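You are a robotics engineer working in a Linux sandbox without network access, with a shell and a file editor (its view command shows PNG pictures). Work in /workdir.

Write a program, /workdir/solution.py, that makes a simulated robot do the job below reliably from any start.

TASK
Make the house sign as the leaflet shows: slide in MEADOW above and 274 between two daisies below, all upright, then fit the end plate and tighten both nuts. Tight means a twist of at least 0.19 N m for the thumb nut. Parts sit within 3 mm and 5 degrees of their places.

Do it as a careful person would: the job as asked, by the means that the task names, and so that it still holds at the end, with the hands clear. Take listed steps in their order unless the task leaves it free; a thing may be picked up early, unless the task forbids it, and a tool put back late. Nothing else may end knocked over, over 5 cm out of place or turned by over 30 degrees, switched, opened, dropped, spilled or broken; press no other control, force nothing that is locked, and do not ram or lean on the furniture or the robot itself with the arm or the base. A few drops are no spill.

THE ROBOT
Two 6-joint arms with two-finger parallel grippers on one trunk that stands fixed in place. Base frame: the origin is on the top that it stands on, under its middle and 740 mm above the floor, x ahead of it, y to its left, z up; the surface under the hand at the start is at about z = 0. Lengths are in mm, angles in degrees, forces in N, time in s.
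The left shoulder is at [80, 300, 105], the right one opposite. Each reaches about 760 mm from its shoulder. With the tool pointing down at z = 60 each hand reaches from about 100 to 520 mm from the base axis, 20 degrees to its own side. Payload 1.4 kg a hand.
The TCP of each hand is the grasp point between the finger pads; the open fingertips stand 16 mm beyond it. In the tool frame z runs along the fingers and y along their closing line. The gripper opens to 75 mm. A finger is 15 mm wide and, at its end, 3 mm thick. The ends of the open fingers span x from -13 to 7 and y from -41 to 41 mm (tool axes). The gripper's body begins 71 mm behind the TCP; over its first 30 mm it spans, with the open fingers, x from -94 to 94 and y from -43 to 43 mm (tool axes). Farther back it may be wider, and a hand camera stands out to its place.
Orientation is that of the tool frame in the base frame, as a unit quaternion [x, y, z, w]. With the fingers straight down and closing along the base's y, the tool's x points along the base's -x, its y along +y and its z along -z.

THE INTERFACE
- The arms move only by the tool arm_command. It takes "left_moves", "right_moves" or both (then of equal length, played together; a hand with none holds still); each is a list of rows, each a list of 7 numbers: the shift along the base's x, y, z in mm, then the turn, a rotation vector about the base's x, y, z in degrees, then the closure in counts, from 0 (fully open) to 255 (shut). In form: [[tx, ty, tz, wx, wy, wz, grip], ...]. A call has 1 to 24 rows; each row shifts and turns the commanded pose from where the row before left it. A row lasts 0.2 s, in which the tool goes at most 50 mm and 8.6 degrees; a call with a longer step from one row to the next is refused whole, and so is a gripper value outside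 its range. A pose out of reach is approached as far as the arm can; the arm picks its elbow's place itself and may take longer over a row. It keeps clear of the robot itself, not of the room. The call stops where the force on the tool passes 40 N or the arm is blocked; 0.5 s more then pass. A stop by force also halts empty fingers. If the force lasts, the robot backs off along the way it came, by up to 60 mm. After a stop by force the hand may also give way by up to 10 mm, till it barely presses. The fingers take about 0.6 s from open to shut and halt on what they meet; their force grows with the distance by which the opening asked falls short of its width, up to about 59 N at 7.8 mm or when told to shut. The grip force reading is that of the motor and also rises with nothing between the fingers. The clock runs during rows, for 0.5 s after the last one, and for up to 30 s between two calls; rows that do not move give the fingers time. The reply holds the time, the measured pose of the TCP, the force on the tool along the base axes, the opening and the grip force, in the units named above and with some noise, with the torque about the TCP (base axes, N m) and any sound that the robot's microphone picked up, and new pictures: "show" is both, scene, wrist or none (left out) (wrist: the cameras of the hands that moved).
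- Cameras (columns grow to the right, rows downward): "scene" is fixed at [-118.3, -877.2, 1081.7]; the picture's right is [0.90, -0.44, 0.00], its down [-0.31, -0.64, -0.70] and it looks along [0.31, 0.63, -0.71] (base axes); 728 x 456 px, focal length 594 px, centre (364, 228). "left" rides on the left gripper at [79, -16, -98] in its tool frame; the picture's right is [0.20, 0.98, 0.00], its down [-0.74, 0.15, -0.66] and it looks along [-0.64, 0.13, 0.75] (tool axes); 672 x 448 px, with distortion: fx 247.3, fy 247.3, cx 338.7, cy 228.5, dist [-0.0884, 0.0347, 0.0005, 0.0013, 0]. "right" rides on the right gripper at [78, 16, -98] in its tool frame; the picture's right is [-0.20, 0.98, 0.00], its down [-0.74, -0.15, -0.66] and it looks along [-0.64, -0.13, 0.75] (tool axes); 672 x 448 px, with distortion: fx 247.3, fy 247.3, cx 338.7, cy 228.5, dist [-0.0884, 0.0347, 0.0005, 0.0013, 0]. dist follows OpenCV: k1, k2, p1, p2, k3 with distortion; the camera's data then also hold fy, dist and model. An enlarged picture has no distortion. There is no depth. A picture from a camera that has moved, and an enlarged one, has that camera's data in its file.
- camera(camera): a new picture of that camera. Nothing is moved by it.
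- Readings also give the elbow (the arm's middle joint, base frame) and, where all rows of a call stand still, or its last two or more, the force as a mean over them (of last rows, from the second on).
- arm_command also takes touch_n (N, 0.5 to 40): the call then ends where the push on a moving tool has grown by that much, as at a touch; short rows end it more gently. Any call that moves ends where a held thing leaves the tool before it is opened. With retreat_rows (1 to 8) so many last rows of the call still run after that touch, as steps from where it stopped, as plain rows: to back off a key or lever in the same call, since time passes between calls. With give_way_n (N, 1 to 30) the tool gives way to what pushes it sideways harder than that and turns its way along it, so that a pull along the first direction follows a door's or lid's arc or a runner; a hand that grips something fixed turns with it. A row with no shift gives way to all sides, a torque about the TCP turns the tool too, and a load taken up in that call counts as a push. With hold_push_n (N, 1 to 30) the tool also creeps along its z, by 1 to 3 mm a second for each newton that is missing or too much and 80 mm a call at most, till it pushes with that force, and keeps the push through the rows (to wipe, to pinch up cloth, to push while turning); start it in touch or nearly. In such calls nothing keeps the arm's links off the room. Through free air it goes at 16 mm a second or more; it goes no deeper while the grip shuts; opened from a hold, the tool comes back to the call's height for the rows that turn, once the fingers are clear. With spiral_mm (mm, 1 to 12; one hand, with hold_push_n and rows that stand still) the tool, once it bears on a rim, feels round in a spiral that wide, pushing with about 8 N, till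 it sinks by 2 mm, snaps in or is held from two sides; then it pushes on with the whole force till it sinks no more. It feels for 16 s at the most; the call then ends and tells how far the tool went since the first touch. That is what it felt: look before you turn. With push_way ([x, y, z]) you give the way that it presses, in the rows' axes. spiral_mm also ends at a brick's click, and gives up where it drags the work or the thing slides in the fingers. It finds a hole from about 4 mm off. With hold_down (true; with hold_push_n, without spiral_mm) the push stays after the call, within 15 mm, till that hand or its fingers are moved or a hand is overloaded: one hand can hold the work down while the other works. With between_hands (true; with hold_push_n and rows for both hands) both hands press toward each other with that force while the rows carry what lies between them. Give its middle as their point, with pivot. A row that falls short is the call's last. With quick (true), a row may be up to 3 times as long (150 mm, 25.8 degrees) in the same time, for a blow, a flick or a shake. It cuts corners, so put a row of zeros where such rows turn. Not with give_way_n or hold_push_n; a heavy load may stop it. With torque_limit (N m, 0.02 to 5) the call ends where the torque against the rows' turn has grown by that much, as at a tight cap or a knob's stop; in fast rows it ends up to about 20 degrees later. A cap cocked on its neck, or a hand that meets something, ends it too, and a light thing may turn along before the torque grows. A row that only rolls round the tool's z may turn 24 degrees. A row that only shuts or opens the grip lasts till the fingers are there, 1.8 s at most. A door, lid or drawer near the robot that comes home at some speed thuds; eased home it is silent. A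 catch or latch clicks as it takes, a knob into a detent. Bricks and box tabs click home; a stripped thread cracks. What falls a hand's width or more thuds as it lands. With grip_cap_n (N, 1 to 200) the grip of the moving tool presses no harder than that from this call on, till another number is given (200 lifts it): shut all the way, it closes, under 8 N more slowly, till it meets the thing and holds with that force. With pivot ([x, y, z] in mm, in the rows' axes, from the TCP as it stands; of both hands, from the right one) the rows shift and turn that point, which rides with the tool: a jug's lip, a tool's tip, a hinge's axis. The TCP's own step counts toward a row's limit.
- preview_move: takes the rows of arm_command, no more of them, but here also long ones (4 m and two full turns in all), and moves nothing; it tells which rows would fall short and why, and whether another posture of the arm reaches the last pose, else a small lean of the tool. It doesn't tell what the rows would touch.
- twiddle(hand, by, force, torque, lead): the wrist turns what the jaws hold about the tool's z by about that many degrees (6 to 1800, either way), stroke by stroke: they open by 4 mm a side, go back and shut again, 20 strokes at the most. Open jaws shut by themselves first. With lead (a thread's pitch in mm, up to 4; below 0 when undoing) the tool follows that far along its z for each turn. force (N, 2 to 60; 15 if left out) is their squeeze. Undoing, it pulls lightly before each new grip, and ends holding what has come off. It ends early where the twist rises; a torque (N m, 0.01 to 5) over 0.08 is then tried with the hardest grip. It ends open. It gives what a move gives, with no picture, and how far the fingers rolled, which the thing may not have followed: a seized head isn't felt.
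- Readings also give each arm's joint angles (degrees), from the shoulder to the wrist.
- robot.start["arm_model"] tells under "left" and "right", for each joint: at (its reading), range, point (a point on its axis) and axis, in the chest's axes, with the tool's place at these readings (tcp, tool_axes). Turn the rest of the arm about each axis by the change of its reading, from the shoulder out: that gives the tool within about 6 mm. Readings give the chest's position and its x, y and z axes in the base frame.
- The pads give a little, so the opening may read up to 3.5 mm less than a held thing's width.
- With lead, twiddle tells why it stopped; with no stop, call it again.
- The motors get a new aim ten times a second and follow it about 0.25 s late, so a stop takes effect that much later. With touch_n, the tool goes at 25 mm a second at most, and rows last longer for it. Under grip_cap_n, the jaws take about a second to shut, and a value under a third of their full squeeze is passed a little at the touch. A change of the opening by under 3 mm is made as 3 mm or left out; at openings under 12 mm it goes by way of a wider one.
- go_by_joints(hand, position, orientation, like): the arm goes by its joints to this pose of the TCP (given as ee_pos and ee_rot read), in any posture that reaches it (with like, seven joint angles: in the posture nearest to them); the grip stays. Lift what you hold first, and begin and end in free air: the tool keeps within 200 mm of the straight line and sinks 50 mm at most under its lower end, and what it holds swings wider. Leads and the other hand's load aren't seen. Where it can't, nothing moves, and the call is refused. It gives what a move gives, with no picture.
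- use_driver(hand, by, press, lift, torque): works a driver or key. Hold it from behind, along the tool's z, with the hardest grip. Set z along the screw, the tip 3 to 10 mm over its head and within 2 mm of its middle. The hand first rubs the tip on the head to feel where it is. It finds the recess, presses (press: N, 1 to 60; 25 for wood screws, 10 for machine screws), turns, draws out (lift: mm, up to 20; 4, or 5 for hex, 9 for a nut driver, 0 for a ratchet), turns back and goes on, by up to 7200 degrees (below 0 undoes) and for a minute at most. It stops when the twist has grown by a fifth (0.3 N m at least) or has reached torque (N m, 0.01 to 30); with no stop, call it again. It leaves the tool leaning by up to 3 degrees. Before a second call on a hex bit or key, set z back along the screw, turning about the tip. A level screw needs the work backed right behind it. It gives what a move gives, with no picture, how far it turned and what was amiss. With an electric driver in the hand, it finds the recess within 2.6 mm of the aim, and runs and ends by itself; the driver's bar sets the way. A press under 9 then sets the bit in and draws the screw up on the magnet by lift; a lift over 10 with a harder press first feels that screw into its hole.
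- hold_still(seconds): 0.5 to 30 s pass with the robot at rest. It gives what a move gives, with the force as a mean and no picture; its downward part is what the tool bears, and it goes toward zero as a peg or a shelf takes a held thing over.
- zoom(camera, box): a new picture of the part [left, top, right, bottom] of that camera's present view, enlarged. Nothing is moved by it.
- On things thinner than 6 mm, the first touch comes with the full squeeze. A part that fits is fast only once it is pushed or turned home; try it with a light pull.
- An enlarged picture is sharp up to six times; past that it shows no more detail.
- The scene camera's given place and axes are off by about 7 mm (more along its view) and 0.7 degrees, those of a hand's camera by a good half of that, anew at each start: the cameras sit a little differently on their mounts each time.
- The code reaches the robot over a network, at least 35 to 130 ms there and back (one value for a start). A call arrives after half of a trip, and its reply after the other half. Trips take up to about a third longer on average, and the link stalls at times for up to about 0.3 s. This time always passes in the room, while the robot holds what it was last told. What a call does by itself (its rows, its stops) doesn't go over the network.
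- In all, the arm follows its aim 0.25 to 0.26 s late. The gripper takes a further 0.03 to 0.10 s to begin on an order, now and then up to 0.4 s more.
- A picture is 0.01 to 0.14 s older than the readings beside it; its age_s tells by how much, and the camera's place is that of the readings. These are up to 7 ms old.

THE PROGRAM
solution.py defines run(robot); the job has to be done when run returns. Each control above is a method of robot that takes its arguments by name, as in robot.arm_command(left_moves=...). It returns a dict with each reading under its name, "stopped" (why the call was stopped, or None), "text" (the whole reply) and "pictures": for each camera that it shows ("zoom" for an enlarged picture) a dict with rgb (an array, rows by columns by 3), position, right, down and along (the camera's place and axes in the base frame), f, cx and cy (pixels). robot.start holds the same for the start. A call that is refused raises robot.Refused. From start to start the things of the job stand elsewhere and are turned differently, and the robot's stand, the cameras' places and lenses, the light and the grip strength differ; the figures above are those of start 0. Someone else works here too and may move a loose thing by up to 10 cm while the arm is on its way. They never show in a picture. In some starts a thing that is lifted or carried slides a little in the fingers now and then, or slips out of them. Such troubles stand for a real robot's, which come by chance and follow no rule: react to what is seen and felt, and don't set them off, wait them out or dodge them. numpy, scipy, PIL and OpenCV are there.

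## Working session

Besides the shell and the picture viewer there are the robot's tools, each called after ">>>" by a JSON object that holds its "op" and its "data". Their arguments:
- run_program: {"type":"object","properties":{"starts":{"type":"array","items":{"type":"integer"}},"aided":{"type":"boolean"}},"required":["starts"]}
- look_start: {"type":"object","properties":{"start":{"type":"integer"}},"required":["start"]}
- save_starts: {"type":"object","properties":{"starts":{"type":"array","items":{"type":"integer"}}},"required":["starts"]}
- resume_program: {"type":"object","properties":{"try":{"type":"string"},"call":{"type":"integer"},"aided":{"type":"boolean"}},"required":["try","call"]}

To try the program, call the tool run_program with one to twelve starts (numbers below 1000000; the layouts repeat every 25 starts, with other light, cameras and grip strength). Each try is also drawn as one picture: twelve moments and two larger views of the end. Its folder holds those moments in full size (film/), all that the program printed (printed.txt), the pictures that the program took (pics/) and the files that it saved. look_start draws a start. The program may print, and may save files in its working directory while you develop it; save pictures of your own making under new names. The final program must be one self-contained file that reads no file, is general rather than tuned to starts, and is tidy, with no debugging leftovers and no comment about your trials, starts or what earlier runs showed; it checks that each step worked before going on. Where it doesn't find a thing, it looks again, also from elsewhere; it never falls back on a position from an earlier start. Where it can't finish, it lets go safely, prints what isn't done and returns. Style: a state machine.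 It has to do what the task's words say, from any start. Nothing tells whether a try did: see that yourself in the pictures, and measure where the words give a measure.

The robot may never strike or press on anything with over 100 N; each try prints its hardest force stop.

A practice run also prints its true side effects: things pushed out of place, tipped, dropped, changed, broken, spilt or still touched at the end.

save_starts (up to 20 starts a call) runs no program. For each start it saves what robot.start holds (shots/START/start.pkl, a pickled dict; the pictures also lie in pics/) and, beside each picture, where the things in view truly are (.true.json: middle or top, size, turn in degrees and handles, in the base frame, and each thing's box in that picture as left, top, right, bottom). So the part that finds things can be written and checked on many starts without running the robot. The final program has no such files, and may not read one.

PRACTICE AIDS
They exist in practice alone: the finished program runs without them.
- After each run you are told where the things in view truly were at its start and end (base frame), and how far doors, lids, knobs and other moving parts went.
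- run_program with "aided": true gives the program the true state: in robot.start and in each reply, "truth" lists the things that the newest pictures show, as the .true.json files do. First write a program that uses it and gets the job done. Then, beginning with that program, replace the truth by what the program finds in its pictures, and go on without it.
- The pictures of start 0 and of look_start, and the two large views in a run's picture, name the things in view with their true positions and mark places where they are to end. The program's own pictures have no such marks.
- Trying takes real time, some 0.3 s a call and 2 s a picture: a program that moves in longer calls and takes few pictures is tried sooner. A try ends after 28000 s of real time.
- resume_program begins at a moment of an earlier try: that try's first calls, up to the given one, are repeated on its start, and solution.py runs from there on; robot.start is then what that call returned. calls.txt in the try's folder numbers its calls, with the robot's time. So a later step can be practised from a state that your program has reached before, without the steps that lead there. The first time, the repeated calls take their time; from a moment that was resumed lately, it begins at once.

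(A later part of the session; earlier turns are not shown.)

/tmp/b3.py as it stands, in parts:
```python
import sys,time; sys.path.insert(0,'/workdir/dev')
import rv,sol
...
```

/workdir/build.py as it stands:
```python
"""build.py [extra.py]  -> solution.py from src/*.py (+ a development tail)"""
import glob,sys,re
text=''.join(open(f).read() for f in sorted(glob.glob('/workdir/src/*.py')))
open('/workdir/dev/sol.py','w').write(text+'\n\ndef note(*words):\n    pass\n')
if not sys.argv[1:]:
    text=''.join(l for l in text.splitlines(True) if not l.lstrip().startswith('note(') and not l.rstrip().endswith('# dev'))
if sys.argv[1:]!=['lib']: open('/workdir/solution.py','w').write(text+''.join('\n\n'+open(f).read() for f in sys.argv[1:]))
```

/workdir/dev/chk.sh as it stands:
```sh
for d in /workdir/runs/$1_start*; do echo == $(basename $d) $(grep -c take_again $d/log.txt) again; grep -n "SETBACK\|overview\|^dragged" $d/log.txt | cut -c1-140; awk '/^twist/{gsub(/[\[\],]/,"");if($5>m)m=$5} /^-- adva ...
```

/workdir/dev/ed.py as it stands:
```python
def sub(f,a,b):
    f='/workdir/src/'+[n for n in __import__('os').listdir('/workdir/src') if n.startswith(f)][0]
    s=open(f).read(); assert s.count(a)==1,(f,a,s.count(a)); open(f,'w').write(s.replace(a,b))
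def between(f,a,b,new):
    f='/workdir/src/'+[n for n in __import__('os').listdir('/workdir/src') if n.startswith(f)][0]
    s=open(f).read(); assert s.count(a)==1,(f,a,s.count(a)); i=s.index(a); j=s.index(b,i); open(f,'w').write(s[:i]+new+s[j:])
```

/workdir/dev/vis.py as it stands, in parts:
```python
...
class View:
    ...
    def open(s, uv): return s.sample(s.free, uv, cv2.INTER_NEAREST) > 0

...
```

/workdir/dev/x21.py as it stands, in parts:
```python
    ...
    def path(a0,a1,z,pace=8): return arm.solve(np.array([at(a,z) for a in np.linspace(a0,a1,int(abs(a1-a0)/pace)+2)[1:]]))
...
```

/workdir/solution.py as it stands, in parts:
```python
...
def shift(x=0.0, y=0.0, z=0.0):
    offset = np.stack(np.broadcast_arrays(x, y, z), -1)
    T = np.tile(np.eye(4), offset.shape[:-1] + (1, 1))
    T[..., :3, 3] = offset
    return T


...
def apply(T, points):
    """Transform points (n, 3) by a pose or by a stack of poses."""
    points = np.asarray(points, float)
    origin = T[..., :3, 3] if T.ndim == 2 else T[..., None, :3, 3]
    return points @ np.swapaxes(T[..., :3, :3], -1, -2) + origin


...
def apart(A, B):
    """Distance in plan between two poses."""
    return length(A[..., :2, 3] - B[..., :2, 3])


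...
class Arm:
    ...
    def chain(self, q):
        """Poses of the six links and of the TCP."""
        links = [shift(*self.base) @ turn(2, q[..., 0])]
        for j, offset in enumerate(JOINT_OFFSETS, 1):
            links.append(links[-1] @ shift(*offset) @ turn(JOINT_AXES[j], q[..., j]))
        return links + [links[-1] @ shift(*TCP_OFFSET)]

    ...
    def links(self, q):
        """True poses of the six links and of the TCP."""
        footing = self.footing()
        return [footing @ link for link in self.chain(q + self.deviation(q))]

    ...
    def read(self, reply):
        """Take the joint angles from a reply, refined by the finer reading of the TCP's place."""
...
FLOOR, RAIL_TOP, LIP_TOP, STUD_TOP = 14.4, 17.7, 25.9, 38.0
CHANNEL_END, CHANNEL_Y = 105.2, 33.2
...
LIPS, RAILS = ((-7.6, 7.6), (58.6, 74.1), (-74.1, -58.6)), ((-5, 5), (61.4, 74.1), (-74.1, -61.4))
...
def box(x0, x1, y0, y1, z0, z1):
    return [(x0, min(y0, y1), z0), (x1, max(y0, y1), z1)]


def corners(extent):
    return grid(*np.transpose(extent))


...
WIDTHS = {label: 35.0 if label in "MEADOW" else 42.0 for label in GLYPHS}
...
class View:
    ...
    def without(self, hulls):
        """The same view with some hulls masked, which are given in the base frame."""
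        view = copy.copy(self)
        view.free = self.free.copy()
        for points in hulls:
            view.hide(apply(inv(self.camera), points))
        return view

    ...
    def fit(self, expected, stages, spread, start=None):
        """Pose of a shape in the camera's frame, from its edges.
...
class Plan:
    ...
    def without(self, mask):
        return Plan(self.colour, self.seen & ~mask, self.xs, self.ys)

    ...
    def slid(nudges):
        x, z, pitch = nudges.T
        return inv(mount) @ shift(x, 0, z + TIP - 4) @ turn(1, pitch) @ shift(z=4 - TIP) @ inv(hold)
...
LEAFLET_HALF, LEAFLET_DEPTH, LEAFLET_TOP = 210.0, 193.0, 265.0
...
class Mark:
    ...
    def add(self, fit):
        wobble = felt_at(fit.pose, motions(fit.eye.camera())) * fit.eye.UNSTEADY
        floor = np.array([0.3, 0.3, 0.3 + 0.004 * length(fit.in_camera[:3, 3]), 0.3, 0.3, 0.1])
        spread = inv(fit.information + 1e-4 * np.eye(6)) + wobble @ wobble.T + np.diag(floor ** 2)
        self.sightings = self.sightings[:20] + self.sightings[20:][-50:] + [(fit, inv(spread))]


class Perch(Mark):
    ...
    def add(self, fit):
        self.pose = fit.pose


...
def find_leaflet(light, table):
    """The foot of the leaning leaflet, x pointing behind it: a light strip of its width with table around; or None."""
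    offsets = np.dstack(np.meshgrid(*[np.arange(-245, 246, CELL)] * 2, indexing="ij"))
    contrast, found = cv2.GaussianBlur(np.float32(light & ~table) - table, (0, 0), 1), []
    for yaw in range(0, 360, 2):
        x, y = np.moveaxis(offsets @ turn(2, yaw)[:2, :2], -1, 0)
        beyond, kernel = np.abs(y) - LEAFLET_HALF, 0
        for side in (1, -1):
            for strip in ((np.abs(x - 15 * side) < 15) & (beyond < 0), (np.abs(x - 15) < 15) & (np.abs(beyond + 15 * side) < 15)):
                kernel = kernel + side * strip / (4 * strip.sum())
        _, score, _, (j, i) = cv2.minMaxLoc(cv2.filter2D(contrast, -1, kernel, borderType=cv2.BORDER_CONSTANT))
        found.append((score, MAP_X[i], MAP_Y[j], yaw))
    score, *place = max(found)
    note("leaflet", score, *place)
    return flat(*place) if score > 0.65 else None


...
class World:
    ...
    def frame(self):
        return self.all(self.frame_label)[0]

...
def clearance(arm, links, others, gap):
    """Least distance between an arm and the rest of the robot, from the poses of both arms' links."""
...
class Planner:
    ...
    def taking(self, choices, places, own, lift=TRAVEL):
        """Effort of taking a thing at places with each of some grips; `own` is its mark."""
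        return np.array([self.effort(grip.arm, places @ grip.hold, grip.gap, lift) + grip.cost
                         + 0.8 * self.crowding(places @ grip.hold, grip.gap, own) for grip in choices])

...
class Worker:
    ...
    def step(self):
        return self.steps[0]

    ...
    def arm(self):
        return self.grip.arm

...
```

>>> {"op": "run_program", "data": {"starts": [262,312,387,412,437]}}

```text
start 262: the program ran to its end; ended at 1407 s after 882 calls; force stops 0; side effects: none; picture: runs/055_start262/film.png
truly, at the start (base frame, mm): slate sign frame middle [401.0, 136.0, 19.0], turned 84.0 degrees; letter m tile middle [213.0, 79.0, 4.0], turned 95.0 degrees; letter e tile middle [632.0, 69.0, 4.0], turned -33.0 degrees; letter a tile middle [633.0, -87.0, 4.0], turned 91.0 degrees; letter d tile middle [352.0, -97.0, 4.0], turned 130.0 degrees; letter o tile middle [742.0, 140.0, 4.0], turned -119.0 degrees; letter w tile middle [128.0, -47.0, 4.0], turned 152.0 degrees; daisy tile middle [757.0, 14.0, 4.0], turned -79.0 degrees; number two tile middle [79.0, 110.0, 4.0], turned 56.0 degrees; number seven tile middle [722.0, -302.0, 4.0], turned 116.0 degrees; number four tile middle [138.0, -210.0, 4.0], turned 65.0 degrees; daisy tile middle [218.0, -20.0, 4.0], turned 147.0 degrees; end plate middle [390.0, -192.0, 10.0], turned -89.0 degrees; thumb nut middle [543.0, -172.0, 7.0], turned -128.0 degrees; thumb nut middle [263.0, -190.0, 7.0], turned 142.0 degrees; leaflet middle [433.0, -348.0, 133.0], turned 179.0 degrees
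truly, at the end (base frame, mm): slate sign frame middle [401.0, 136.0, 19.0], turned 84.0 degrees; letter m tile middle [359.0, 52.0, 18.0], turned 84.0 degrees; letter e tile middle [363.0, 86.0, 18.0], turned 84.0 degrees; letter a tile middle [366.0, 121.0, 18.0], turned 84.0 degrees; letter d tile middle [370.0, 155.0, 18.0], turned 84.0 degrees; letter o tile middle [373.0, 190.0, 18.0], turned 84.0 degrees; letter w tile middle [377.0, 225.0, 18.0], turned 84.0 degrees; daisy tile middle [443.0, 214.0, 18.0], turned 84.0 degrees; number two tile middle [430.0, 90.0, 18.0], turned 84.0 degrees; number seven tile middle [434.0, 131.0, 18.0], turned 84.0 degrees; number four tile middle [439.0, 173.0, 18.0], turned 84.0 degrees; daisy tile middle [425.0, 48.0, 18.0], turned 84.0 degrees; end plate middle [415.0, 267.0, 28.0], turned 84.0 degrees; thumb nut middle [481.0, 259.0, 32.0], turned -178.0 degrees; thumb nut middle [348.0, 273.0, 32.0], turned -166.0 degrees; leaflet middle [428.0, -350.0, 133.0], turned 179.0 degrees
The sign is assembled and both nuts are tight.

start 312: the program ran to its end; ended at 1471 s after 987 calls; force stops 0; side effects: none; picture: runs/055_start312/film.png
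truly, at the start (base frame, mm): slate sign frame middle [401.0, 136.0, 19.0], turned 84.0 degrees; letter m tile middle [213.0, 79.0, 4.0], turned 95.0 degrees; letter e tile middle [632.0, 69.0, 4.0], turned -33.0 degrees; letter a tile middle [633.0, -87.0, 4.0], turned 91.0 degrees; letter d tile middle [352.0, -97.0, 4.0], turned 130.0 degrees; letter o tile middle [742.0, 140.0, 4.0], turned -119.0 degrees; letter w tile middle [128.0, -47.0, 4.0], turned 152.0 degrees; daisy tile middle [757.0, 14.0, 4.0], turned -79.0 degrees; number two tile middle [79.0, 110.0, 4.0], turned 56.0 degrees; number seven tile middle [722.0, -302.0, 4.0], turned 116.0 degrees; number four tile middle [138.0, -210.0, 4.0], turned 65.0 degrees; daisy tile middle [218.0, -20.0, 4.0], turned 147.0 degrees; end plate middle [390.0, -192.0, 10.0], turned -89.0 degrees; thumb nut middle [543.0, -172.0, 7.0], turned -128.0 degrees; thumb nut middle [263.0, -190.0, 7.0], turned 142.0 degrees; leaflet middle [433.0, -350.0, 133.0], turned 179.0 degrees
truly, at the end (base frame, mm): slate sign frame middle [401.0, 136.0, 19.0], turned 84.0 degrees; letter m tile middle [358.0, 52.0, 18.0], turned 84.0 degrees; letter e tile middle [362.0, 86.0, 18.0], turned 84.0 degrees; letter a tile middle [366.0, 121.0, 18.0], turned 84.0 degrees; letter d tile middle [369.0, 156.0, 18.0], turned 84.0 degrees; letter o tile middle [373.0, 190.0, 18.0], turned 84.0 degrees; letter w tile middle [376.0, 225.0, 18.0], turned 84.0 degrees; daisy tile middle [443.0, 215.0, 18.0], turned 84.0 degrees; number two tile middle [429.0, 90.0, 18.0], turned 84.0 degrees; number seven tile middle [433.0, 131.0, 18.0], turned 84.0 degrees; number four tile middle [438.0, 173.0, 18.0], turned 84.0 degrees; daisy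 tile middle [425.0, 48.0, 18.0], turned 84.0 degrees; end plate middle [415.0, 267.0, 28.0], turned 84.0 degrees; thumb nut middle [481.0, 259.0, 32.0], turned -178.0 degrees; thumb nut middle [348.0, 273.0, 32.0], turned 61.0 degrees; leaflet middle [436.0, -347.0, 133.0], turned 179.0 degrees
The sign is assembled and both nuts are tight.

start 387: the program ran to its end; ended at 1354 s after 867 calls; force stops 0; side effects: none; picture: runs/055_start387/film.png
truly, at the start (base frame, mm): slate sign frame middle [401.0, 136.0, 19.0], turned 84.0 degrees; letter m tile middle [213.0, 79.0, 4.0], turned 95.0 degrees; letter e tile middle [632.0, 69.0, 4.0], turned -33.0 degrees; letter a tile middle [633.0, -87.0, 4.0], turned 91.0 degrees; letter d tile middle [352.0, -97.0, 4.0], turned 130.0 degrees; letter o tile middle [742.0, 140.0, 4.0], turned -119.0 degrees; letter w tile middle [128.0, -47.0, 4.0], turned 152.0 degrees; daisy tile middle [757.0, 14.0, 4.0], turned -79.0 degrees; number two tile middle [79.0, 110.0, 4.0], turned 56.0 degrees; number seven tile middle [722.0, -302.0, 4.0], turned 116.0 degrees; number four tile middle [138.0, -210.0, 4.0], turned 65.0 degrees; daisy tile middle [218.0, -20.0, 4.0], turned 147.0 degrees; end plate middle [390.0, -192.0, 10.0], turned -89.0 degrees; thumb nut middle [543.0, -172.0, 7.0], turned -128.0 degrees; thumb nut middle [263.0, -190.0, 7.0], turned 142.0 degrees; leaflet middle [433.0, -350.0, 133.0], turned 179.0 degrees
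truly, at the end (base frame, mm): slate sign frame middle [401.0, 136.0, 19.0], turned 84.0 degrees; letter m tile middle [358.0, 52.0, 18.0], turned 84.0 degrees; letter e tile middle [362.0, 86.0, 18.0], turned 84.0 degrees; letter a tile middle [366.0, 121.0, 18.0], turned 84.0 degrees; letter d tile middle [369.0, 155.0, 18.0], turned 84.0 degrees; letter o tile middle [373.0, 190.0, 18.0], turned 84.0 degrees; letter w tile middle [376.0, 225.0, 18.0], turned 84.0 degrees; daisy tile middle [443.0, 214.0, 18.0], turned 84.0 degrees; number two tile middle [429.0, 90.0, 18.0], turned 84.0 degrees; number seven tile middle [434.0, 131.0, 18.0], turned 84.0 degrees; number four tile middle [438.0, 173.0, 18.0], turned 84.0 degrees; daisy tile middle [425.0, 48.0, 18.0], turned 84.0 degrees; end plate middle [415.0, 267.0, 28.0], turned 84.0 degrees; thumb nut middle [481.0, 259.0, 32.0], turned 119.0 degrees; thumb nut middle [348.0, 273.0, 32.0], turned -131.0 degrees; leaflet middle [436.0, -348.0, 133.0], turned 179.0 degrees
The sign is assembled and both nuts are tight.

start 412: the program ran to its end; ended at 1323 s after 869 calls; force stops 0; side effects: none; picture: runs/055_start412/film.png
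truly, at the start (base frame, mm): slate sign frame middle [401.0, 136.0, 19.0], turned 84.0 degrees; letter m tile middle [213.0, 79.0, 4.0], turned 95.0 degrees; letter e tile middle [632.0, 69.0, 4.0], turned -33.0 degrees; letter a tile middle [633.0, -87.0, 4.0], turned 91.0 degrees; letter d tile middle [352.0, -97.0, 4.0], turned 130.0 degrees; letter o tile middle [742.0, 140.0, 4.0], turned -119.0 degrees; letter w tile middle [128.0, -47.0, 4.0], turned 152.0 degrees; daisy tile middle [757.0, 14.0, 4.0], turned -79.0 degrees; number two tile middle [79.0, 110.0, 4.0], turned 56.0 degrees; number seven tile middle [722.0, -302.0, 4.0], turned 116.0 degrees; number four tile middle [138.0, -210.0, 4.0], turned 65.0 degrees; daisy tile middle [218.0, -20.0, 4.0], turned 147.0 degrees; end plate middle [390.0, -192.0, 10.0], turned -89.0 degrees; thumb nut middle [543.0, -172.0, 7.0], turned -128.0 degrees; thumb nut middle [263.0, -190.0, 7.0], turned 142.0 degrees; leaflet middle [433.0, -348.0, 133.0], turned 179.0 degrees
truly, at the end (base frame, mm): slate sign frame middle [401.0, 136.0, 19.0], turned 84.0 degrees; letter m tile middle [359.0, 52.0, 18.0], turned 84.0 degrees; letter e tile middle [362.0, 86.0, 18.0], turned 84.0 degrees; letter a tile middle [366.0, 121.0, 18.0], turned 84.0 degrees; letter d tile middle [370.0, 155.0, 18.0], turned 84.0 degrees; letter o tile middle [374.0, 190.0, 18.0], turned 84.0 degrees; letter w tile middle [377.0, 225.0, 18.0], turned 84.0 degrees; daisy tile middle [443.0, 214.0, 18.0], turned 84.0 degrees; number two tile middle [430.0, 89.0, 18.0], turned 84.0 degrees; number seven tile middle [434.0, 131.0, 18.0], turned 84.0 degrees; number four tile middle [438.0, 173.0, 18.0], turned 84.0 degrees; daisy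 tile middle [425.0, 48.0, 18.0], turned 84.0 degrees; end plate middle [415.0, 267.0, 28.0], turned 84.0 degrees; thumb nut middle [482.0, 259.0, 32.0], turned 144.0 degrees; thumb nut middle [348.0, 273.0, 32.0], turned -113.0 degrees; leaflet middle [436.0, -352.0, 133.0], turned 180.0 degrees
The sign is assembled and both nuts are tight.

start 437: the program ran to its end; ended at 1482 s after 965 calls; force stops 0; side effects: none; picture: runs/055_start437/film.png
truly, at the start (base frame, mm): slate sign frame middle [401.0, 136.0, 19.0], turned 84.0 degrees; letter m tile middle [213.0, 79.0, 4.0], turned 95.0 degrees; letter e tile middle [632.0, 69.0, 4.0], turned -33.0 degrees; letter a tile middle [633.0, -87.0, 4.0], turned 91.0 degrees; letter d tile middle [352.0, -97.0, 4.0], turned 130.0 degrees; letter o tile middle [742.0, 140.0, 4.0], turned -119.0 degrees; letter w tile middle [128.0, -47.0, 4.0], turned 152.0 degrees; daisy tile middle [757.0, 14.0, 4.0], turned -79.0 degrees; number two tile middle [79.0, 110.0, 4.0], turned 56.0 degrees; number seven tile middle [722.0, -302.0, 4.0], turned 116.0 degrees; number four tile middle [138.0, -210.0, 4.0], turned 65.0 degrees; daisy tile middle [218.0, -20.0, 4.0], turned 147.0 degrees; end plate middle [390.0, -192.0, 10.0], turned -89.0 degrees; thumb nut middle [543.0, -172.0, 7.0], turned -128.0 degrees; thumb nut middle [263.0, -190.0, 7.0], turned 142.0 degrees; leaflet middle [433.0, -348.0, 133.0], turned 179.0 degrees
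truly, at the end (base frame, mm): slate sign frame middle [401.0, 136.0, 19.0], turned 84.0 degrees; letter m tile middle [359.0, 51.0, 18.0], turned 84.0 degrees; letter e tile middle [362.0, 86.0, 18.0], turned 84.0 degrees; letter a tile middle [366.0, 121.0, 18.0], turned 84.0 degrees; letter d tile middle [370.0, 155.0, 18.0], turned 84.0 degrees; letter o tile middle [374.0, 190.0, 18.0], turned 84.0 degrees; letter w tile middle [377.0, 224.0, 18.0], turned 84.0 degrees; daisy tile middle [442.0, 214.0, 18.0], turned 84.0 degrees; number two tile middle [430.0, 90.0, 18.0], turned 84.0 degrees; number seven tile middle [434.0, 131.0, 18.0], turned 84.0 degrees; number four tile middle [438.0, 173.0, 18.0], turned 84.0 degrees; daisy tile middle [425.0, 48.0, 18.0], turned 84.0 degrees; end plate middle [415.0, 267.0, 28.0], turned 84.0 degrees; thumb nut middle [348.0, 273.0, 32.0], turned -164.0 degrees; thumb nut middle [481.0, 259.0, 32.0], turned -83.0 degrees; leaflet middle [426.0, -331.0, 133.0], turned -177.0 degrees
The sign is assembled and both nuts are tight.
```

```bash
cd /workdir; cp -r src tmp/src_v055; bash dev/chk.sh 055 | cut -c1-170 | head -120
```

```text
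== 055_start262 0 again
173:dragged [17.6 -2.9  2.3] 5.83 [4.0, -0.5, 1.2]
189:dragged [12.3 -2.2  2.1] 3.81 [3.0, -0.6, 2.0]
345:dragged [ 8.8 -9.2  1.7] 4.67 [1.6, -0.3, 1.6]
357:dragged [ 8.1 -5.2 -5. ] 2.66 [0.7, -0.4, 1.3]
362:SETBACK the 7 tile is not seen where it was
376:SETBACK a pose is beyond the right arm's reach
389:dragged [ 9.6 -8.2  2. ] 4.75 [2.0, -0.7, 2.9]
401:dragged [12.3  2.1 -5.8] 4.87 [2.2, -0.2, 1.3]
504:dragged [13.1 -7.1  2. ] 5.67 [2.9, -1.6, 1.8]
twist 0.41; twist 0.35; 
== 055_start312 0 again
173:dragged [16.3 -3.6  2.2] 5.68 [3.2, -0.7, 2.0]
329:dragged [15.1 -5.7  1. ] 5.32 [3.7, -0.2, 1.2]
334:SETBACK the 7 tile is not seen where it was
346:SETBACK the 7 tile is not seen where it was
386:SETBACK the 7 tile is not seen where it was
436:SETBACK the 7 tile is not seen where it was
516:SETBACK the 7 tile is not seen where it was
526:SETBACK the 7 tile is not seen where it was
552:dragged [14.5  4.6  4.5] 4.26 [3.5, 0.5, 2.2]
650:dragged [13.4 -6.8  2.4] 5.60 [2.7, -0.7, 2.2]
832:SETBACK a thumb nut does not go onto the studs
twist 0.37; twist 0.53; 
== 055_start387 0 again
10:SETBACK the M tile is not seen where it was
182:dragged [15.6 -3.1  2.6] 5.71 [3.5, -1.4, 2.1]
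338:dragged [ 11.2 -10.7   2.8] 4.83 [0.3, -0.8, 2.7]
350:dragged [13.5 -0.9 -1.2] 4.87 [3.9, 0.3, 1.7]
449:dragged [14.9 -7.1  3.7] 6.11 [2.4, -1.6, 1.2]
twist 0.45; twist 0.35; 
== 055_start412 0 again
172:dragged [16.6 -2.6  3.1] 5.68 [3.4, -0.7, 1.3]
328:dragged [ 9.1 -8.8  1.3] 4.55 [-1.6, -0.5, 2.2]
340:dragged [11.8 -8.8  1.4] 4.87 [-6.5, -1.8, 2.5]
352:dragged [ 9.9 -7.2 -3.7] 3.42 [3.9, 0.5, 1.5]
357:SETBACK the 7 tile is not seen where it was
371:SETBACK a pose is beyond the right arm's reach
384:dragged [18.2 -3.2  3.4] 6.86 [5.0, 0.5, 2.7]
483:dragged [11.7 -6.3  3.8] 5.85 [3.0, -2.3, 1.0]
twist 0.41; twist 0.4; 
== 055_start437 0 again
177:dragged [17.2 -3.4  2.9] 6.04 [5.8, -0.5, 0.7]
333:dragged [  7.1 -13.2  -4.5] 4.28 [-0.2, -1.1, 0.5]
342:SETBACK the 7 tile is not seen where it was
356:SETBACK a pose is beyond the right arm's reach
369:dragged [ 9.9 -7.   3.1] 5.19 [5.5, 0.6, 2.4]
389:dragged [19.7 -0.5  1.2] 6.24 [3.5, 0.3, 2.2]
405:dragged [12.2  1.4 -3.1] 3.56 [3.5, 1.0, 0.6]
410:SETBACK the 7 tile is not seen where it was
425:dragged [17.4  6.   3.8] 5.05 [4.3, 0.8, 2.5]
523:dragged [13.  -6.8  3.5] 5.89 [3.8, -1.1, 0.9]
608:SETBACK the right arm stopped: stopped in row 5 (right hand): the held thing left the tool; the commanded pose is now the measured one
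twist 0.46; twist 0.43; 
```

```bash
cd /workdir; awk '/-- choose 7/{f=1} /-- lay_tile 7/{f=0} f' runs/055_start312/log.txt | grep -v "touch left\|^around\|touch right 75" | cut -c1-150 | head -90; echo ======; awk '/-- choose 7/{f=1} /-- lay_tile 7/{f=0} f' runs/055_start437/log.txt | grep -v "touch left\|^around" | cut -c1-150 | head -90
```

```text
-- choose 7 #405 717s
grip left 55.00 -30 inf [ 727.5 -298.1    0. ]
touch right 14 37.02 2.43 38.76 -120.00 [ 12.2 -16.1] 17.88
-- approach 7 #405 721s
measure v068 1.00/135
at [-4.9  1.1  1.8  0.   0.  -0.3]
-- drag 7 #410 729s
pressed [-79.2 205.3   0. ] [9.3 2.  1.6] 3.96 [-4.6, -0.5, 2.8] 48.23
dragged [15.1 -5.7  1. ] 5.32 [3.7, -0.2, 1.2]
-- choose 7 #416 738s
grip right 42.00 41 8.94 [ 655.3 -105.3    0. ]
-- approach 7 #416 739s
measure v069 None
SETBACK the 7 tile is not seen where it was
-- recover 7 #419 745s
-- choose 7 #420 746s
-- search 7 #420 746s
-- choose 7 #420 746s
grip left 55.00 -30 inf [ 728.7 -302.9    0. ]
touch right 14 43.21 0.99 38.49 -120.00 [ 13.  -12.7] 18.31
-- approach 7 #420 751s
measure v070 None
SETBACK the 7 tile is not seen where it was
-- recover 7 #423 757s
-- choose 7 #423 757s
-- search 7 #423 757s
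-- choose 7 #444 785s
grip right 42.00 41 11.78 [ 621.2 -118.7   17.6]
-- approach 7 #444 787s
measure v103 None
SETBACK the 7 tile is not seen where it was
-- recover 7 #446 790s
-- choose 7 #447 791s
-- search 7 #447 791s
-- choose 7 #474 819s
grip right 42.00 41 15.86 [ 622.9 -118.9   16.9]
-- approach 7 #474 820s
measure v146 None
SETBACK the 7 tile is not seen where it was
-- recover 7 #476 823s
-- choose 7 #477 824s
-- search 7 #477 824s
-- choose 7 #523 876s
grip right 42.00 41 19.39 [626.5 -88.7  17.2]
-- approach 7 #523 876s
measure v219 None
SETBACK the 7 tile is not seen where it was
-- recover 7 #526 882s
-- choose 7 #527 883s
-- search 7 #527 883s
-- choose 7 #530 888s
grip right 42.00 41 23.39 [620.3 -87.4  17. ]
-- approach 7 #530 889s
measure v222 None
SETBACK the 7 tile is not seen where it was
-- recover 7 #533 896s
-- choose 7 #534 897s
-- search 7 #534 897s
-- choose 7 #545 915s
grip right 42.00 41 34.71 [ 660.7 -107.1    0. ]
touch right 14 1.58 18.70 29.53 -109.40 [1.2 8.9] 39.39
-- approach 7 #545 923s
measure v234 0.86/122 1.00/142 0.99/141
at [-0.2  1.  -1.1  0.   0.   0.2]
-- drag 7 #547 930s
pressed [-99.7  -8.2   0. ] [5.8 2.9 3.6] 2.31 [-1.4, -0.5, 3.1] 29.53
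dragged [14.5  4.6  4.5] 4.26 [3.5, 0.5, 2.2]
-- choose 7 #553 942s
grip right 42.00 41 7.39 [ 569.  -114.2    0. ]
-- approach 7 #553 943s
measure v235 None 1.00/142
at [ -5.4 -18.7   0.6   0.    0.    3.7]
-- grasp 7 #556 948s
lowered [1.9 0.6 1.4] 0.46 [-3.2, -0.6, 0.6]
gap 40.60 42.00
-- carry 7 #562 953s
to False [250.  50.   0.] 120.00
-- put_down 7 #563 958s
hold v236 0.99/80 [ 0.2  0.6 -2.1  0.3 -0.2  0.2]
lowered [0.6 2.6 2.5] 0.31 [-0.2, -0.9, 2.9]
-- choose 7 #569 964s
grip left 42.00 0 0.12 [250.6  52.8   0. ]
-- approach 7 #569 965s
measure v237 1.00/142
at [-3.   6.7 -1.1  0.   0.  -0.2]
-- grasp 7 #572 970s
lowered [-0.3  0.2  0.2] 0.38 [-0.1, 1.3, 2.3]
gap 40.60 42.00
-- carry 7 #576 974s
to True [130.9 -33.2  14.4] 0.00
======
-- choose 7 #410 716s
grip left 55.00 -30 inf [ 724.3 -301.8    0. ]
touch right 14 19.31 -3.29 39.21 -118.93 [ 13.  -10.2] 18.01
touch right 75.00 11.22 4.11 49.29 -105.09 [ 13.  -19.2] 16.48
-- approach 7 #410 720s
measure v069 1.00/113
at [-3.8  1.5  0.4  0.   0.  -0.2]
-- drag 7 #415 729s
pressed [-14.   78.8   0. ] [6.1 1.1 3.6] 3.67 [-3.6, -1.0, 2.9] 49.29
dragged [  7.1 -13.2  -4.5] 4.28 [-0.2, -1.1, 0.5]
-- choose 7 #421 738s
grip left 55.00 -30 inf [ 711.6 -241.5    0. ]
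touch right 14 3.18 4.03 36.08 -117.94 [11.5 -0.8] 23.67
touch right 75.00 5.17 -18.82 54.31 53.17 [ 7.  -5.1] 21.98
-- approach 7 #421 743s
measure v070 None
SETBACK the 7 tile is not seen where it was
-- recover 7 #423 747s
-- choose 7 #424 747s
-- search 7 #424 747s
-- choose 7 #424 747s
grip left 55.00 -30 inf [ 724.6 -305.9    0. ]
touch right 14 23.46 -4.48 38.21 -120.00 [12.4 -4.7] 18.75
touch right 75.00 12.73 0.02 49.75 -108.76 [ 10.5 -19.1] 11.74
-- approach 7 #424 750s
measure v071 1.00/142
at [ 0.2 -9.9  0.3  0.   0.  -2.6]
-- drag 7 #427 754s
SETBACK a pose is beyond the right arm's reach
-- recover 7 #427 754s
-- choose 7 #427 754s
grip left 55.00 -30 inf [ 733.3 -301.4    0. ]
touch right 14 22.09 -2.07 48.33 -103.90 [  7.4 -19.5] 19.12
touch right 75.00 12.06 0.94 54.00 -98.94 [  9.3 -19.5] 17.61
-- approach 7 #427 757s
measure v072 0.97/112
at [-0.2 -0.3 -0.4  0.   0.  -0.1]
-- drag 7 #429 761s
pressed [-33.7 135.9   0. ] [ 5.7 -0.6  3.6] 3.73 [-4.5, -0.4, 1.8] 54.00
dragged [ 9.9 -7.   3.1] 5.19 [5.5, 0.6, 2.4]
-- choose 7 #438 775s
grip left 55.00 -30 inf [ 704.2 -171.9    0. ]
touch right 14 2.06 -8.00 48.07 -90.99 [4.7 7.7] 30.72
touch right 75.00 3.67 12.10 51.02 64.03 [1.7 8.9] 27.91
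-- approach 7 #438 780s
measure v073 None 1.00/142
-- choose 7 #440 785s
grip left 55.00 -30 inf [ 723.6 -174.1    0. ]
touch right 14 2.18 -11.65 48.76 76.93 [7.7 4.5] 29.98
touch right 75.00 3.70 14.77 48.59 -99.43 [5.  7.5] 23.90
-- approach 7 #440 790s
measure v074 1.00/142
at [-3.4  3.2 -0.2  0.   0.  -0.4]
-- drag 7 #443 797s
pressed [-117.9   75.5    0. ] [10.6  1.7  2. ] 3.87 [-1.6, 0.3, 1.3] 48.76
dragged [19.7 -0.5  1.2] 6.24 [3.5, 0.3, 2.2]
-- choose 7 #452 811s
grip right 42.00 41 7.40 [ 615.2 -105.4    0. ]
-- approach 7 #452 812s
measure v075 1.00/142
-- choose 7 #455 818s
grip left 55.00 -30 inf [ 624.2 -105.1    0. ]
touch right 14 1.35 19.16 22.90 -108.92 [7.1 5.6] 47.05
touch right 75.00 3.09 24.29 29.27 -104.77 [6.5 6.2] 42.39
-- approach 7 #455 826s
measure v076 1.00/142
at [ 2.1 -1.5 -1.1  0.   0.   0.2]
-- drag 7 #457 833s
pressed [-79.7  -7.2   0. ] [4.6 4.7 4.1] 2.28 [2.2, 1.5, 4.0] 22.90
dragged [12.2  1.4 -3.1] 3.56 [3.5, 1.0, 0.6]
-- choose 7 #463 843s
grip right 55.00 30 4.42 [ 550.6 -113.5    0. ]
-- approach 7 #463 844s
measure v077 None
SETBACK the 7 tile is not seen where it was
-- recover 7 #466 849s
-- choose 7 #467 850s
-- search 7 #467 850s
-- choose 7 #467 850s
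grip left 55.00 -30 inf [ 622.7 -103.     0. ]
touch right 14 1.38 24.87 26.24 -84.79 [6.5 6.2] 49.62
touch right 75.00 2.99 42.86 33.14 0.06 [4.3 8. ] 36.46
-- approach 7 #467 859s
measure v078 1.00/142
at [-3.6 -2.8 -1.1  0.   0.  -0.6]
-- drag 7 #469 866s
pressed [-137.5  -26.4    0. ] [5.1 2.5 2.6] 2.37 [-2.1, -1.2, 2.6] 26.24
dragged [17.4  6.   3.8] 5.05 [4.3, 0.8, 2.5]
-- choose 7 #475 877s
grip right 55.00 15 3.61 [ 501.7 -124.4    0. ]
```

```bash
cd /workdir; python build.py; sed -n 1,45p solution.py; awk 'length>128{print FNR": "length": "$0}' solution.py; grep -n "#" solution.py | grep -v "# --" ; python - <<'E'
import ast,re,collections
s=open('/workdir/solution.py').read(); t=ast.parse(s)
names=collections.Counter(re.findall(r'[A-Za-z_]\w*',s))
defs=set()
for n in ast.walk(t):
    if isinstance(n,(ast.FunctionDef,ast.ClassDef)): defs.add(n.name)
    if isinstance(n,ast.Name) and isinstance(n.ctx,ast.Store): defs.add(n.id)
    if isinstance(n,ast.Attribute) and isinstance(n.ctx,ast.Store): defs.add(n.attr)
    if isinstance(n,(ast.Import,ast.ImportFrom)):
        for a in n.names: defs.add(a.asname or a.name)
print('once:',[d for d in defs if names[d]<2])
for f in ast.walk(t):
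    if isinstance(f,ast.FunctionDef):
        st={n.id for n in ast.walk(f) if isinstance(n,ast.Name) and isinstance(n.ctx,ast.Store)}|{a.arg for a in f.args.args}
        ld={n.id for n in ast.walk(f) if isinstance(n,ast.Name) and isinstance(n.ctx,ast.Load)}
        u=st-ld-{'_','self'}
        if u: print(f.name,u)
at={n.attr for n in ast.walk(t) if isinstance(n,ast.Attribute) and isinstance(n.ctx,ast.Store)}-{n.attr for n in ast.walk(t) if isinstance(n,ast.Attribute) and isinstance(n.ctx,ast.Load)}
print('attrs never read',at)
E
```

```text
"""Assemble the house sign: MEADOW above, daisy-2-7-4-daisy below, end plate, two thumb nuts.

Lengths are in mm and angles in degrees; poses are 4x4 matrices. A thing's own frame has its origin
in the middle of its underside and z upward. The job runs as a state machine (class Job).
"""
import collections
import contextlib
import copy
import functools
import itertools

import cv2
import numpy as np
from scipy import ndimage
from scipy.spatial.transform import Rotation

X, Y, Z = np.eye(3)


class Setback(Exception):
    """A step did not work; the state machine recovers and tries again."""


class Blocked(Setback):
    """A pose is of no use: the arm can't get there, or its camera can't see from there."""


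class Resisted(Setback):
    """A turn has ended at its torque limit."""


# ---------------------------------------------------------------- poses

def turn(axis, degrees):
    """Rotation about the x (0), y (1) or z (2) axis; takes arrays of angles."""
    angle = np.radians(degrees)
    T = np.tile(np.eye(4), np.shape(angle) + (1, 1))
    i, j = (axis + 1) % 3, (axis + 2) % 3
    T[..., i, i] = T[..., j, j] = np.cos(angle)
    T[..., j, i] = np.sin(angle)
    T[..., i, j] = -np.sin(angle)
    return T


def shift(x=0.0, y=0.0, z=0.0):
509: 130:     "D": ((5.5, -7, 13, -7, -10.5), (2, -11, 14.5, 1, 14.5), (4, 3, 14, 8, 10, 9.5, 0.5, 8, -7, 4, -11), (1.5, -11, -12, 1, -12)),
516: 134:     "5": ((4, -5, 13.5, 6, 13.5), (2, -6, 14.5, -6, 3), (4.3, -2, 3.3, 3, 2.5, 5.5, -2, 5.5, -7, 3.5, -10.5), (2, 3, -12, -7, -11.5)),
912: 129:             for start in itertools.chain([place], view.likely_places(shape, fit.in_camera if fit.share > 0.5 else place, reach)):
978: 133:             fits = [view.fit(slid(nudge), stages, spread, slid(start)) for start in (nudge, nudge + 1.5 * X, nudge - 1.5 * X, 0 * X)]
1198: 130:             for strip in ((np.abs(x - 15 * side) < 15) & (beyond < 0), (np.abs(x - 15) < 15) & (np.abs(beyond + 15 * side) < 15)):
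1567: 131:         free = np.minimum(clearance(arm, arm.chain(q), other.chain(park), gap), clearance(arm, links, other.links(park), gap) + 10)
1620: 137:         """Effort of working with a grip at poses in the frame; over a nut the hand should be upright, its camera on the frame's side."""
1714: 134:         cost = np.minimum(self.taking(choices, trails[-1], mark).min(0), dragging[-1] + apart(trails[-1], shift(*grip.arm.base)) / 60)
1862: 131:         return CHANNEL_END - front[:, 0] - 1000 * (self.step.label not in WIDTHS or not in_line or front[:, 2].max() > LIP_TOP + 2)
2005: 129:             view = view.without(apply(self.seen, corners(box(-106, 106, a - 1, b + 1, LIP_TOP - 3.5, LIP_TOP))) for a, b in LIPS)
112:# Joints: azimuth, shoulder, elbow, wrist pitch, wrist yaw, roll.
351:# In the sign frame's own axes x runs toward its open end and y toward the upper row.
504:# Painted strokes on each tile: a width, then the points of a line.
703:# How far a pose may differ from the expected one, along and about the thing's own axes.
1424:SLICK_LEANS = (38, 48)  # between these, a fingertip bears on its smooth edge; a firm press tilts it further
1434:# The robot keeps balls (middle, radius) on a moving arm out of capsules (two ends, radius) around the rest of it.
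once: ['__str__']
attrs never read set()
```

```bash
cd /workdir; sed -n 905,916p solution.py; sed -n 972,981p solution.py; cat > /tmp/e2.py <<'E'
import sys; sys.path.insert(0,'/workdir/dev')
from ed import *
sub('c',''' 8, -7, 4, -11), (1.5, -11, -12, 1, -12)),''',''' 8, -7, 4, -11),
          (1.5, -11, -12, 1, -12)),''')
sub('c',''' 5.5, -7, 3.5, -10.5), (2, 3, -12, -7, -11.5)),''',''' 5.5, -7, 3.5, -10.5),
          (2, 3, -12, -7, -11.5)),''')
sub('f','''        beyond, kernel = np.abs(y) - LEAFLET_HALF, 0
        for side in (1, -1):
            for strip in ((np.abs(x - 15 * side) < 15) & (beyond < 0), (np.abs(x - 15) < 15) & (np.abs(beyond + 15 * side) < 15)):
                kernel = kernel + side * strip / (4 * strip.sum())
''','''        foot, front, beyond = np.abs(x - 15) < 15, np.abs(x + 15) < 15, np.abs(y) - LEAFLET_HALF
        strips = (foot & (beyond < 0), foot & (np.abs(beyond + 15) < 15), front & (beyond < 0), foot & (np.abs(beyond - 15) < 15))
        kernel = sum(sign * strip / (4 * strip.sum()) for sign, strip in zip((1, 1, -1, -1), strips))
'''.replace('''        strips = (foot & (beyond < 0), foot & (np.abs(beyond + 15) < 15), front''','''        strips = (foot & (beyond < 0), foot & (np.abs(beyond + 15) < 15),
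                  front'''))
sub('g','''        free = np.minimum(clearance(arm, arm.chain(q), other.chain(park), gap), clearance(arm, links, other.links(park), gap) + 10)
''','''        free = np.minimum(clearance(arm, arm.chain(q), other.chain(park), gap),
                          clearance(arm, links, other.links(park), gap) + 10)
''')
sub('g','''"""Effort of working with a grip at poses in the frame; over a nut the hand should be upright, its camera on the frame's side."""''','''"""Effort of working with a grip at poses in the frame.

        Over a nut the hand should be upright, with its camera on the frame's side."""''')
sub('g','''        cost = np.minimum(self.taking(choices, trails[-1], mark).min(0), dragging[-1] + apart(trails[-1], shift(*grip.arm.base)) / 60)
''','''        dragging_on = dragging[-1] + apart(trails[-1], shift(*grip.arm.base)) / 60
        cost = np.minimum(self.taking(choices, trails[-1], mark).min(0), dragging_on)
''')
sub('h','''        return CHANNEL_END - front[:, 0] - 1000 * (self.step.label not in WIDTHS or not in_line or front[:, 2].max() > LIP_TOP + 2)
''','''        may_enter = self.step.label in WIDTHS and in_line and front[:, 2].max() <= LIP_TOP + 2
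        return CHANNEL_END - front[:, 0] - 1000 * (not may_enter)
''')
sub('h','''            view = view.without(apply(self.seen, corners(box(-106, 106, a - 1, b + 1, LIP_TOP - 3.5, LIP_TOP))) for a, b in LIPS)
''','''            lips = (corners(box(-106, 106, a - 1, b + 1, LIP_TOP - 3.5, LIP_TOP)) for a, b in LIPS)
            view = view.without(apply(self.seen, lip) for lip in lips)
''')
sub('e','''            fits = [view.fit(slid(nudge), stages, spread, slid(start)) for start in (nudge, nudge + 1.5 * X, nudge - 1.5 * X, 0 * X)]
''','''            fits = [view.fit(slid(nudge), stages, spread, slid(start))
                    for start in (nudge, nudge + 1.5 * X, nudge - 1.5 * X, 0 * X)]
''')
E
python /tmp/e2.py; python build.py; awk 'length>129{print FNR": "length}' solution.py; python -c "import solution; print('ok')"; cd dev; python /tmp/b3.py 054_start262 054_start312
```

```text
    """The frame or the plate: first its outline against the wood, then all its edges, if need be from other starts."""
    shape, scale = SHAPES[label], view.scale(place)
    reaches = [round(reach * scale) for reach in 1.5 * spread[0] / np.array([1, 2, 4]) if reach > max(2, 2.5 / scale)]
    stages = edge_stages(view, shape, place, 2, 1.5, 1, 0.7)
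    fit = view.fit(place, [(shape.outline, reach, WARMTH) for reach in reaches] + stages, spread)
    for reach in (10, 8)[:1 + thorough]:
        if fit.merit < 0.94 and (fit.share > 0.45 or thorough):
            for start in itertools.chain([place], view.likely_places(shape, fit.in_camera if fit.share > 0.5 else place, reach)):
                fit = max(fit, view.fit(place, stages, spread, start), key=lambda fit: fit.merit)
                if fit.merit > 0.94:
                    break
    return fit.named(label, fit.share > 0.7 and fit.count > (60 if thorough and fit.share > 0.88 else 110))
        for step in (1, 0.33):
            nudges = nudge + step * grid(range(-12, 13, 3), range(-3, 10, 3), range(-24, 25, 8))
            likeness = match_face(view, slid(nudges), [label])[0, :, 0] - 0.003 * length(nudges / (1, 1, 2))
            nudge = nudges[likeness.argmax()]
        if likeness.max() > 0.6:
            stages = edge_stages(view, SHAPES[label], slid(nudge), 1.5, 1, 0.7)
            fits = [view.fit(slid(nudge), stages, spread, slid(start)) for start in (nudge, nudge + 1.5 * X, nudge - 1.5 * X, 0 * X)]
            fit = max(fits, key=lambda fit: fit.share - 0.01 * length((fit.in_camera - slid(0 * X))[:3, 3]))
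            return fit.named(label, fit.share > 0.6)
    best = Fit(None, None)
ok
054_start262
    leaflet 0.86 430.0 -255.0 270
    touch right 14 27.0 -7.0 40.0 -120.0 [ 11. -11.] 15.0
    touch right 75.0 14.0 -0.0 50.0 -109.0 [ 12. -19.] 11.0
    -> [ 723. -305.] 75.0 [-13.  38.  54.] [-4. 40.  0.] way -10 descent [-10.   0.  -4.   2.  -1.] pull [-1. -1. -1. -1. -0. -1. -5. -8. -8. -7. -6.]
054_start312
    leaflet 0.69 440.0 -260.0 272
    touch right 14 36.0 -2.0 40.0 -120.0 [ 13. -19.] 16.0
    touch right 75.0 25.0 5.0 48.0 -110.0 [ 13. -19.] 13.0
    -> [ 727. -300.] 75.0 [-12.  38.  54.] [-15.  79.   0.] way -13 descent [-13. -15. -14.  -8. -10.] pull [-10. -11. -10.  -8. -13. -16. -17. -15. -13. -18. -25.]
```

```bash
cd /workdir; cp solution.py tmp/final_056.py; md5sum solution.py
```

```text
8c90a36ab9bd5483d8bef617d1551695  solution.py
```

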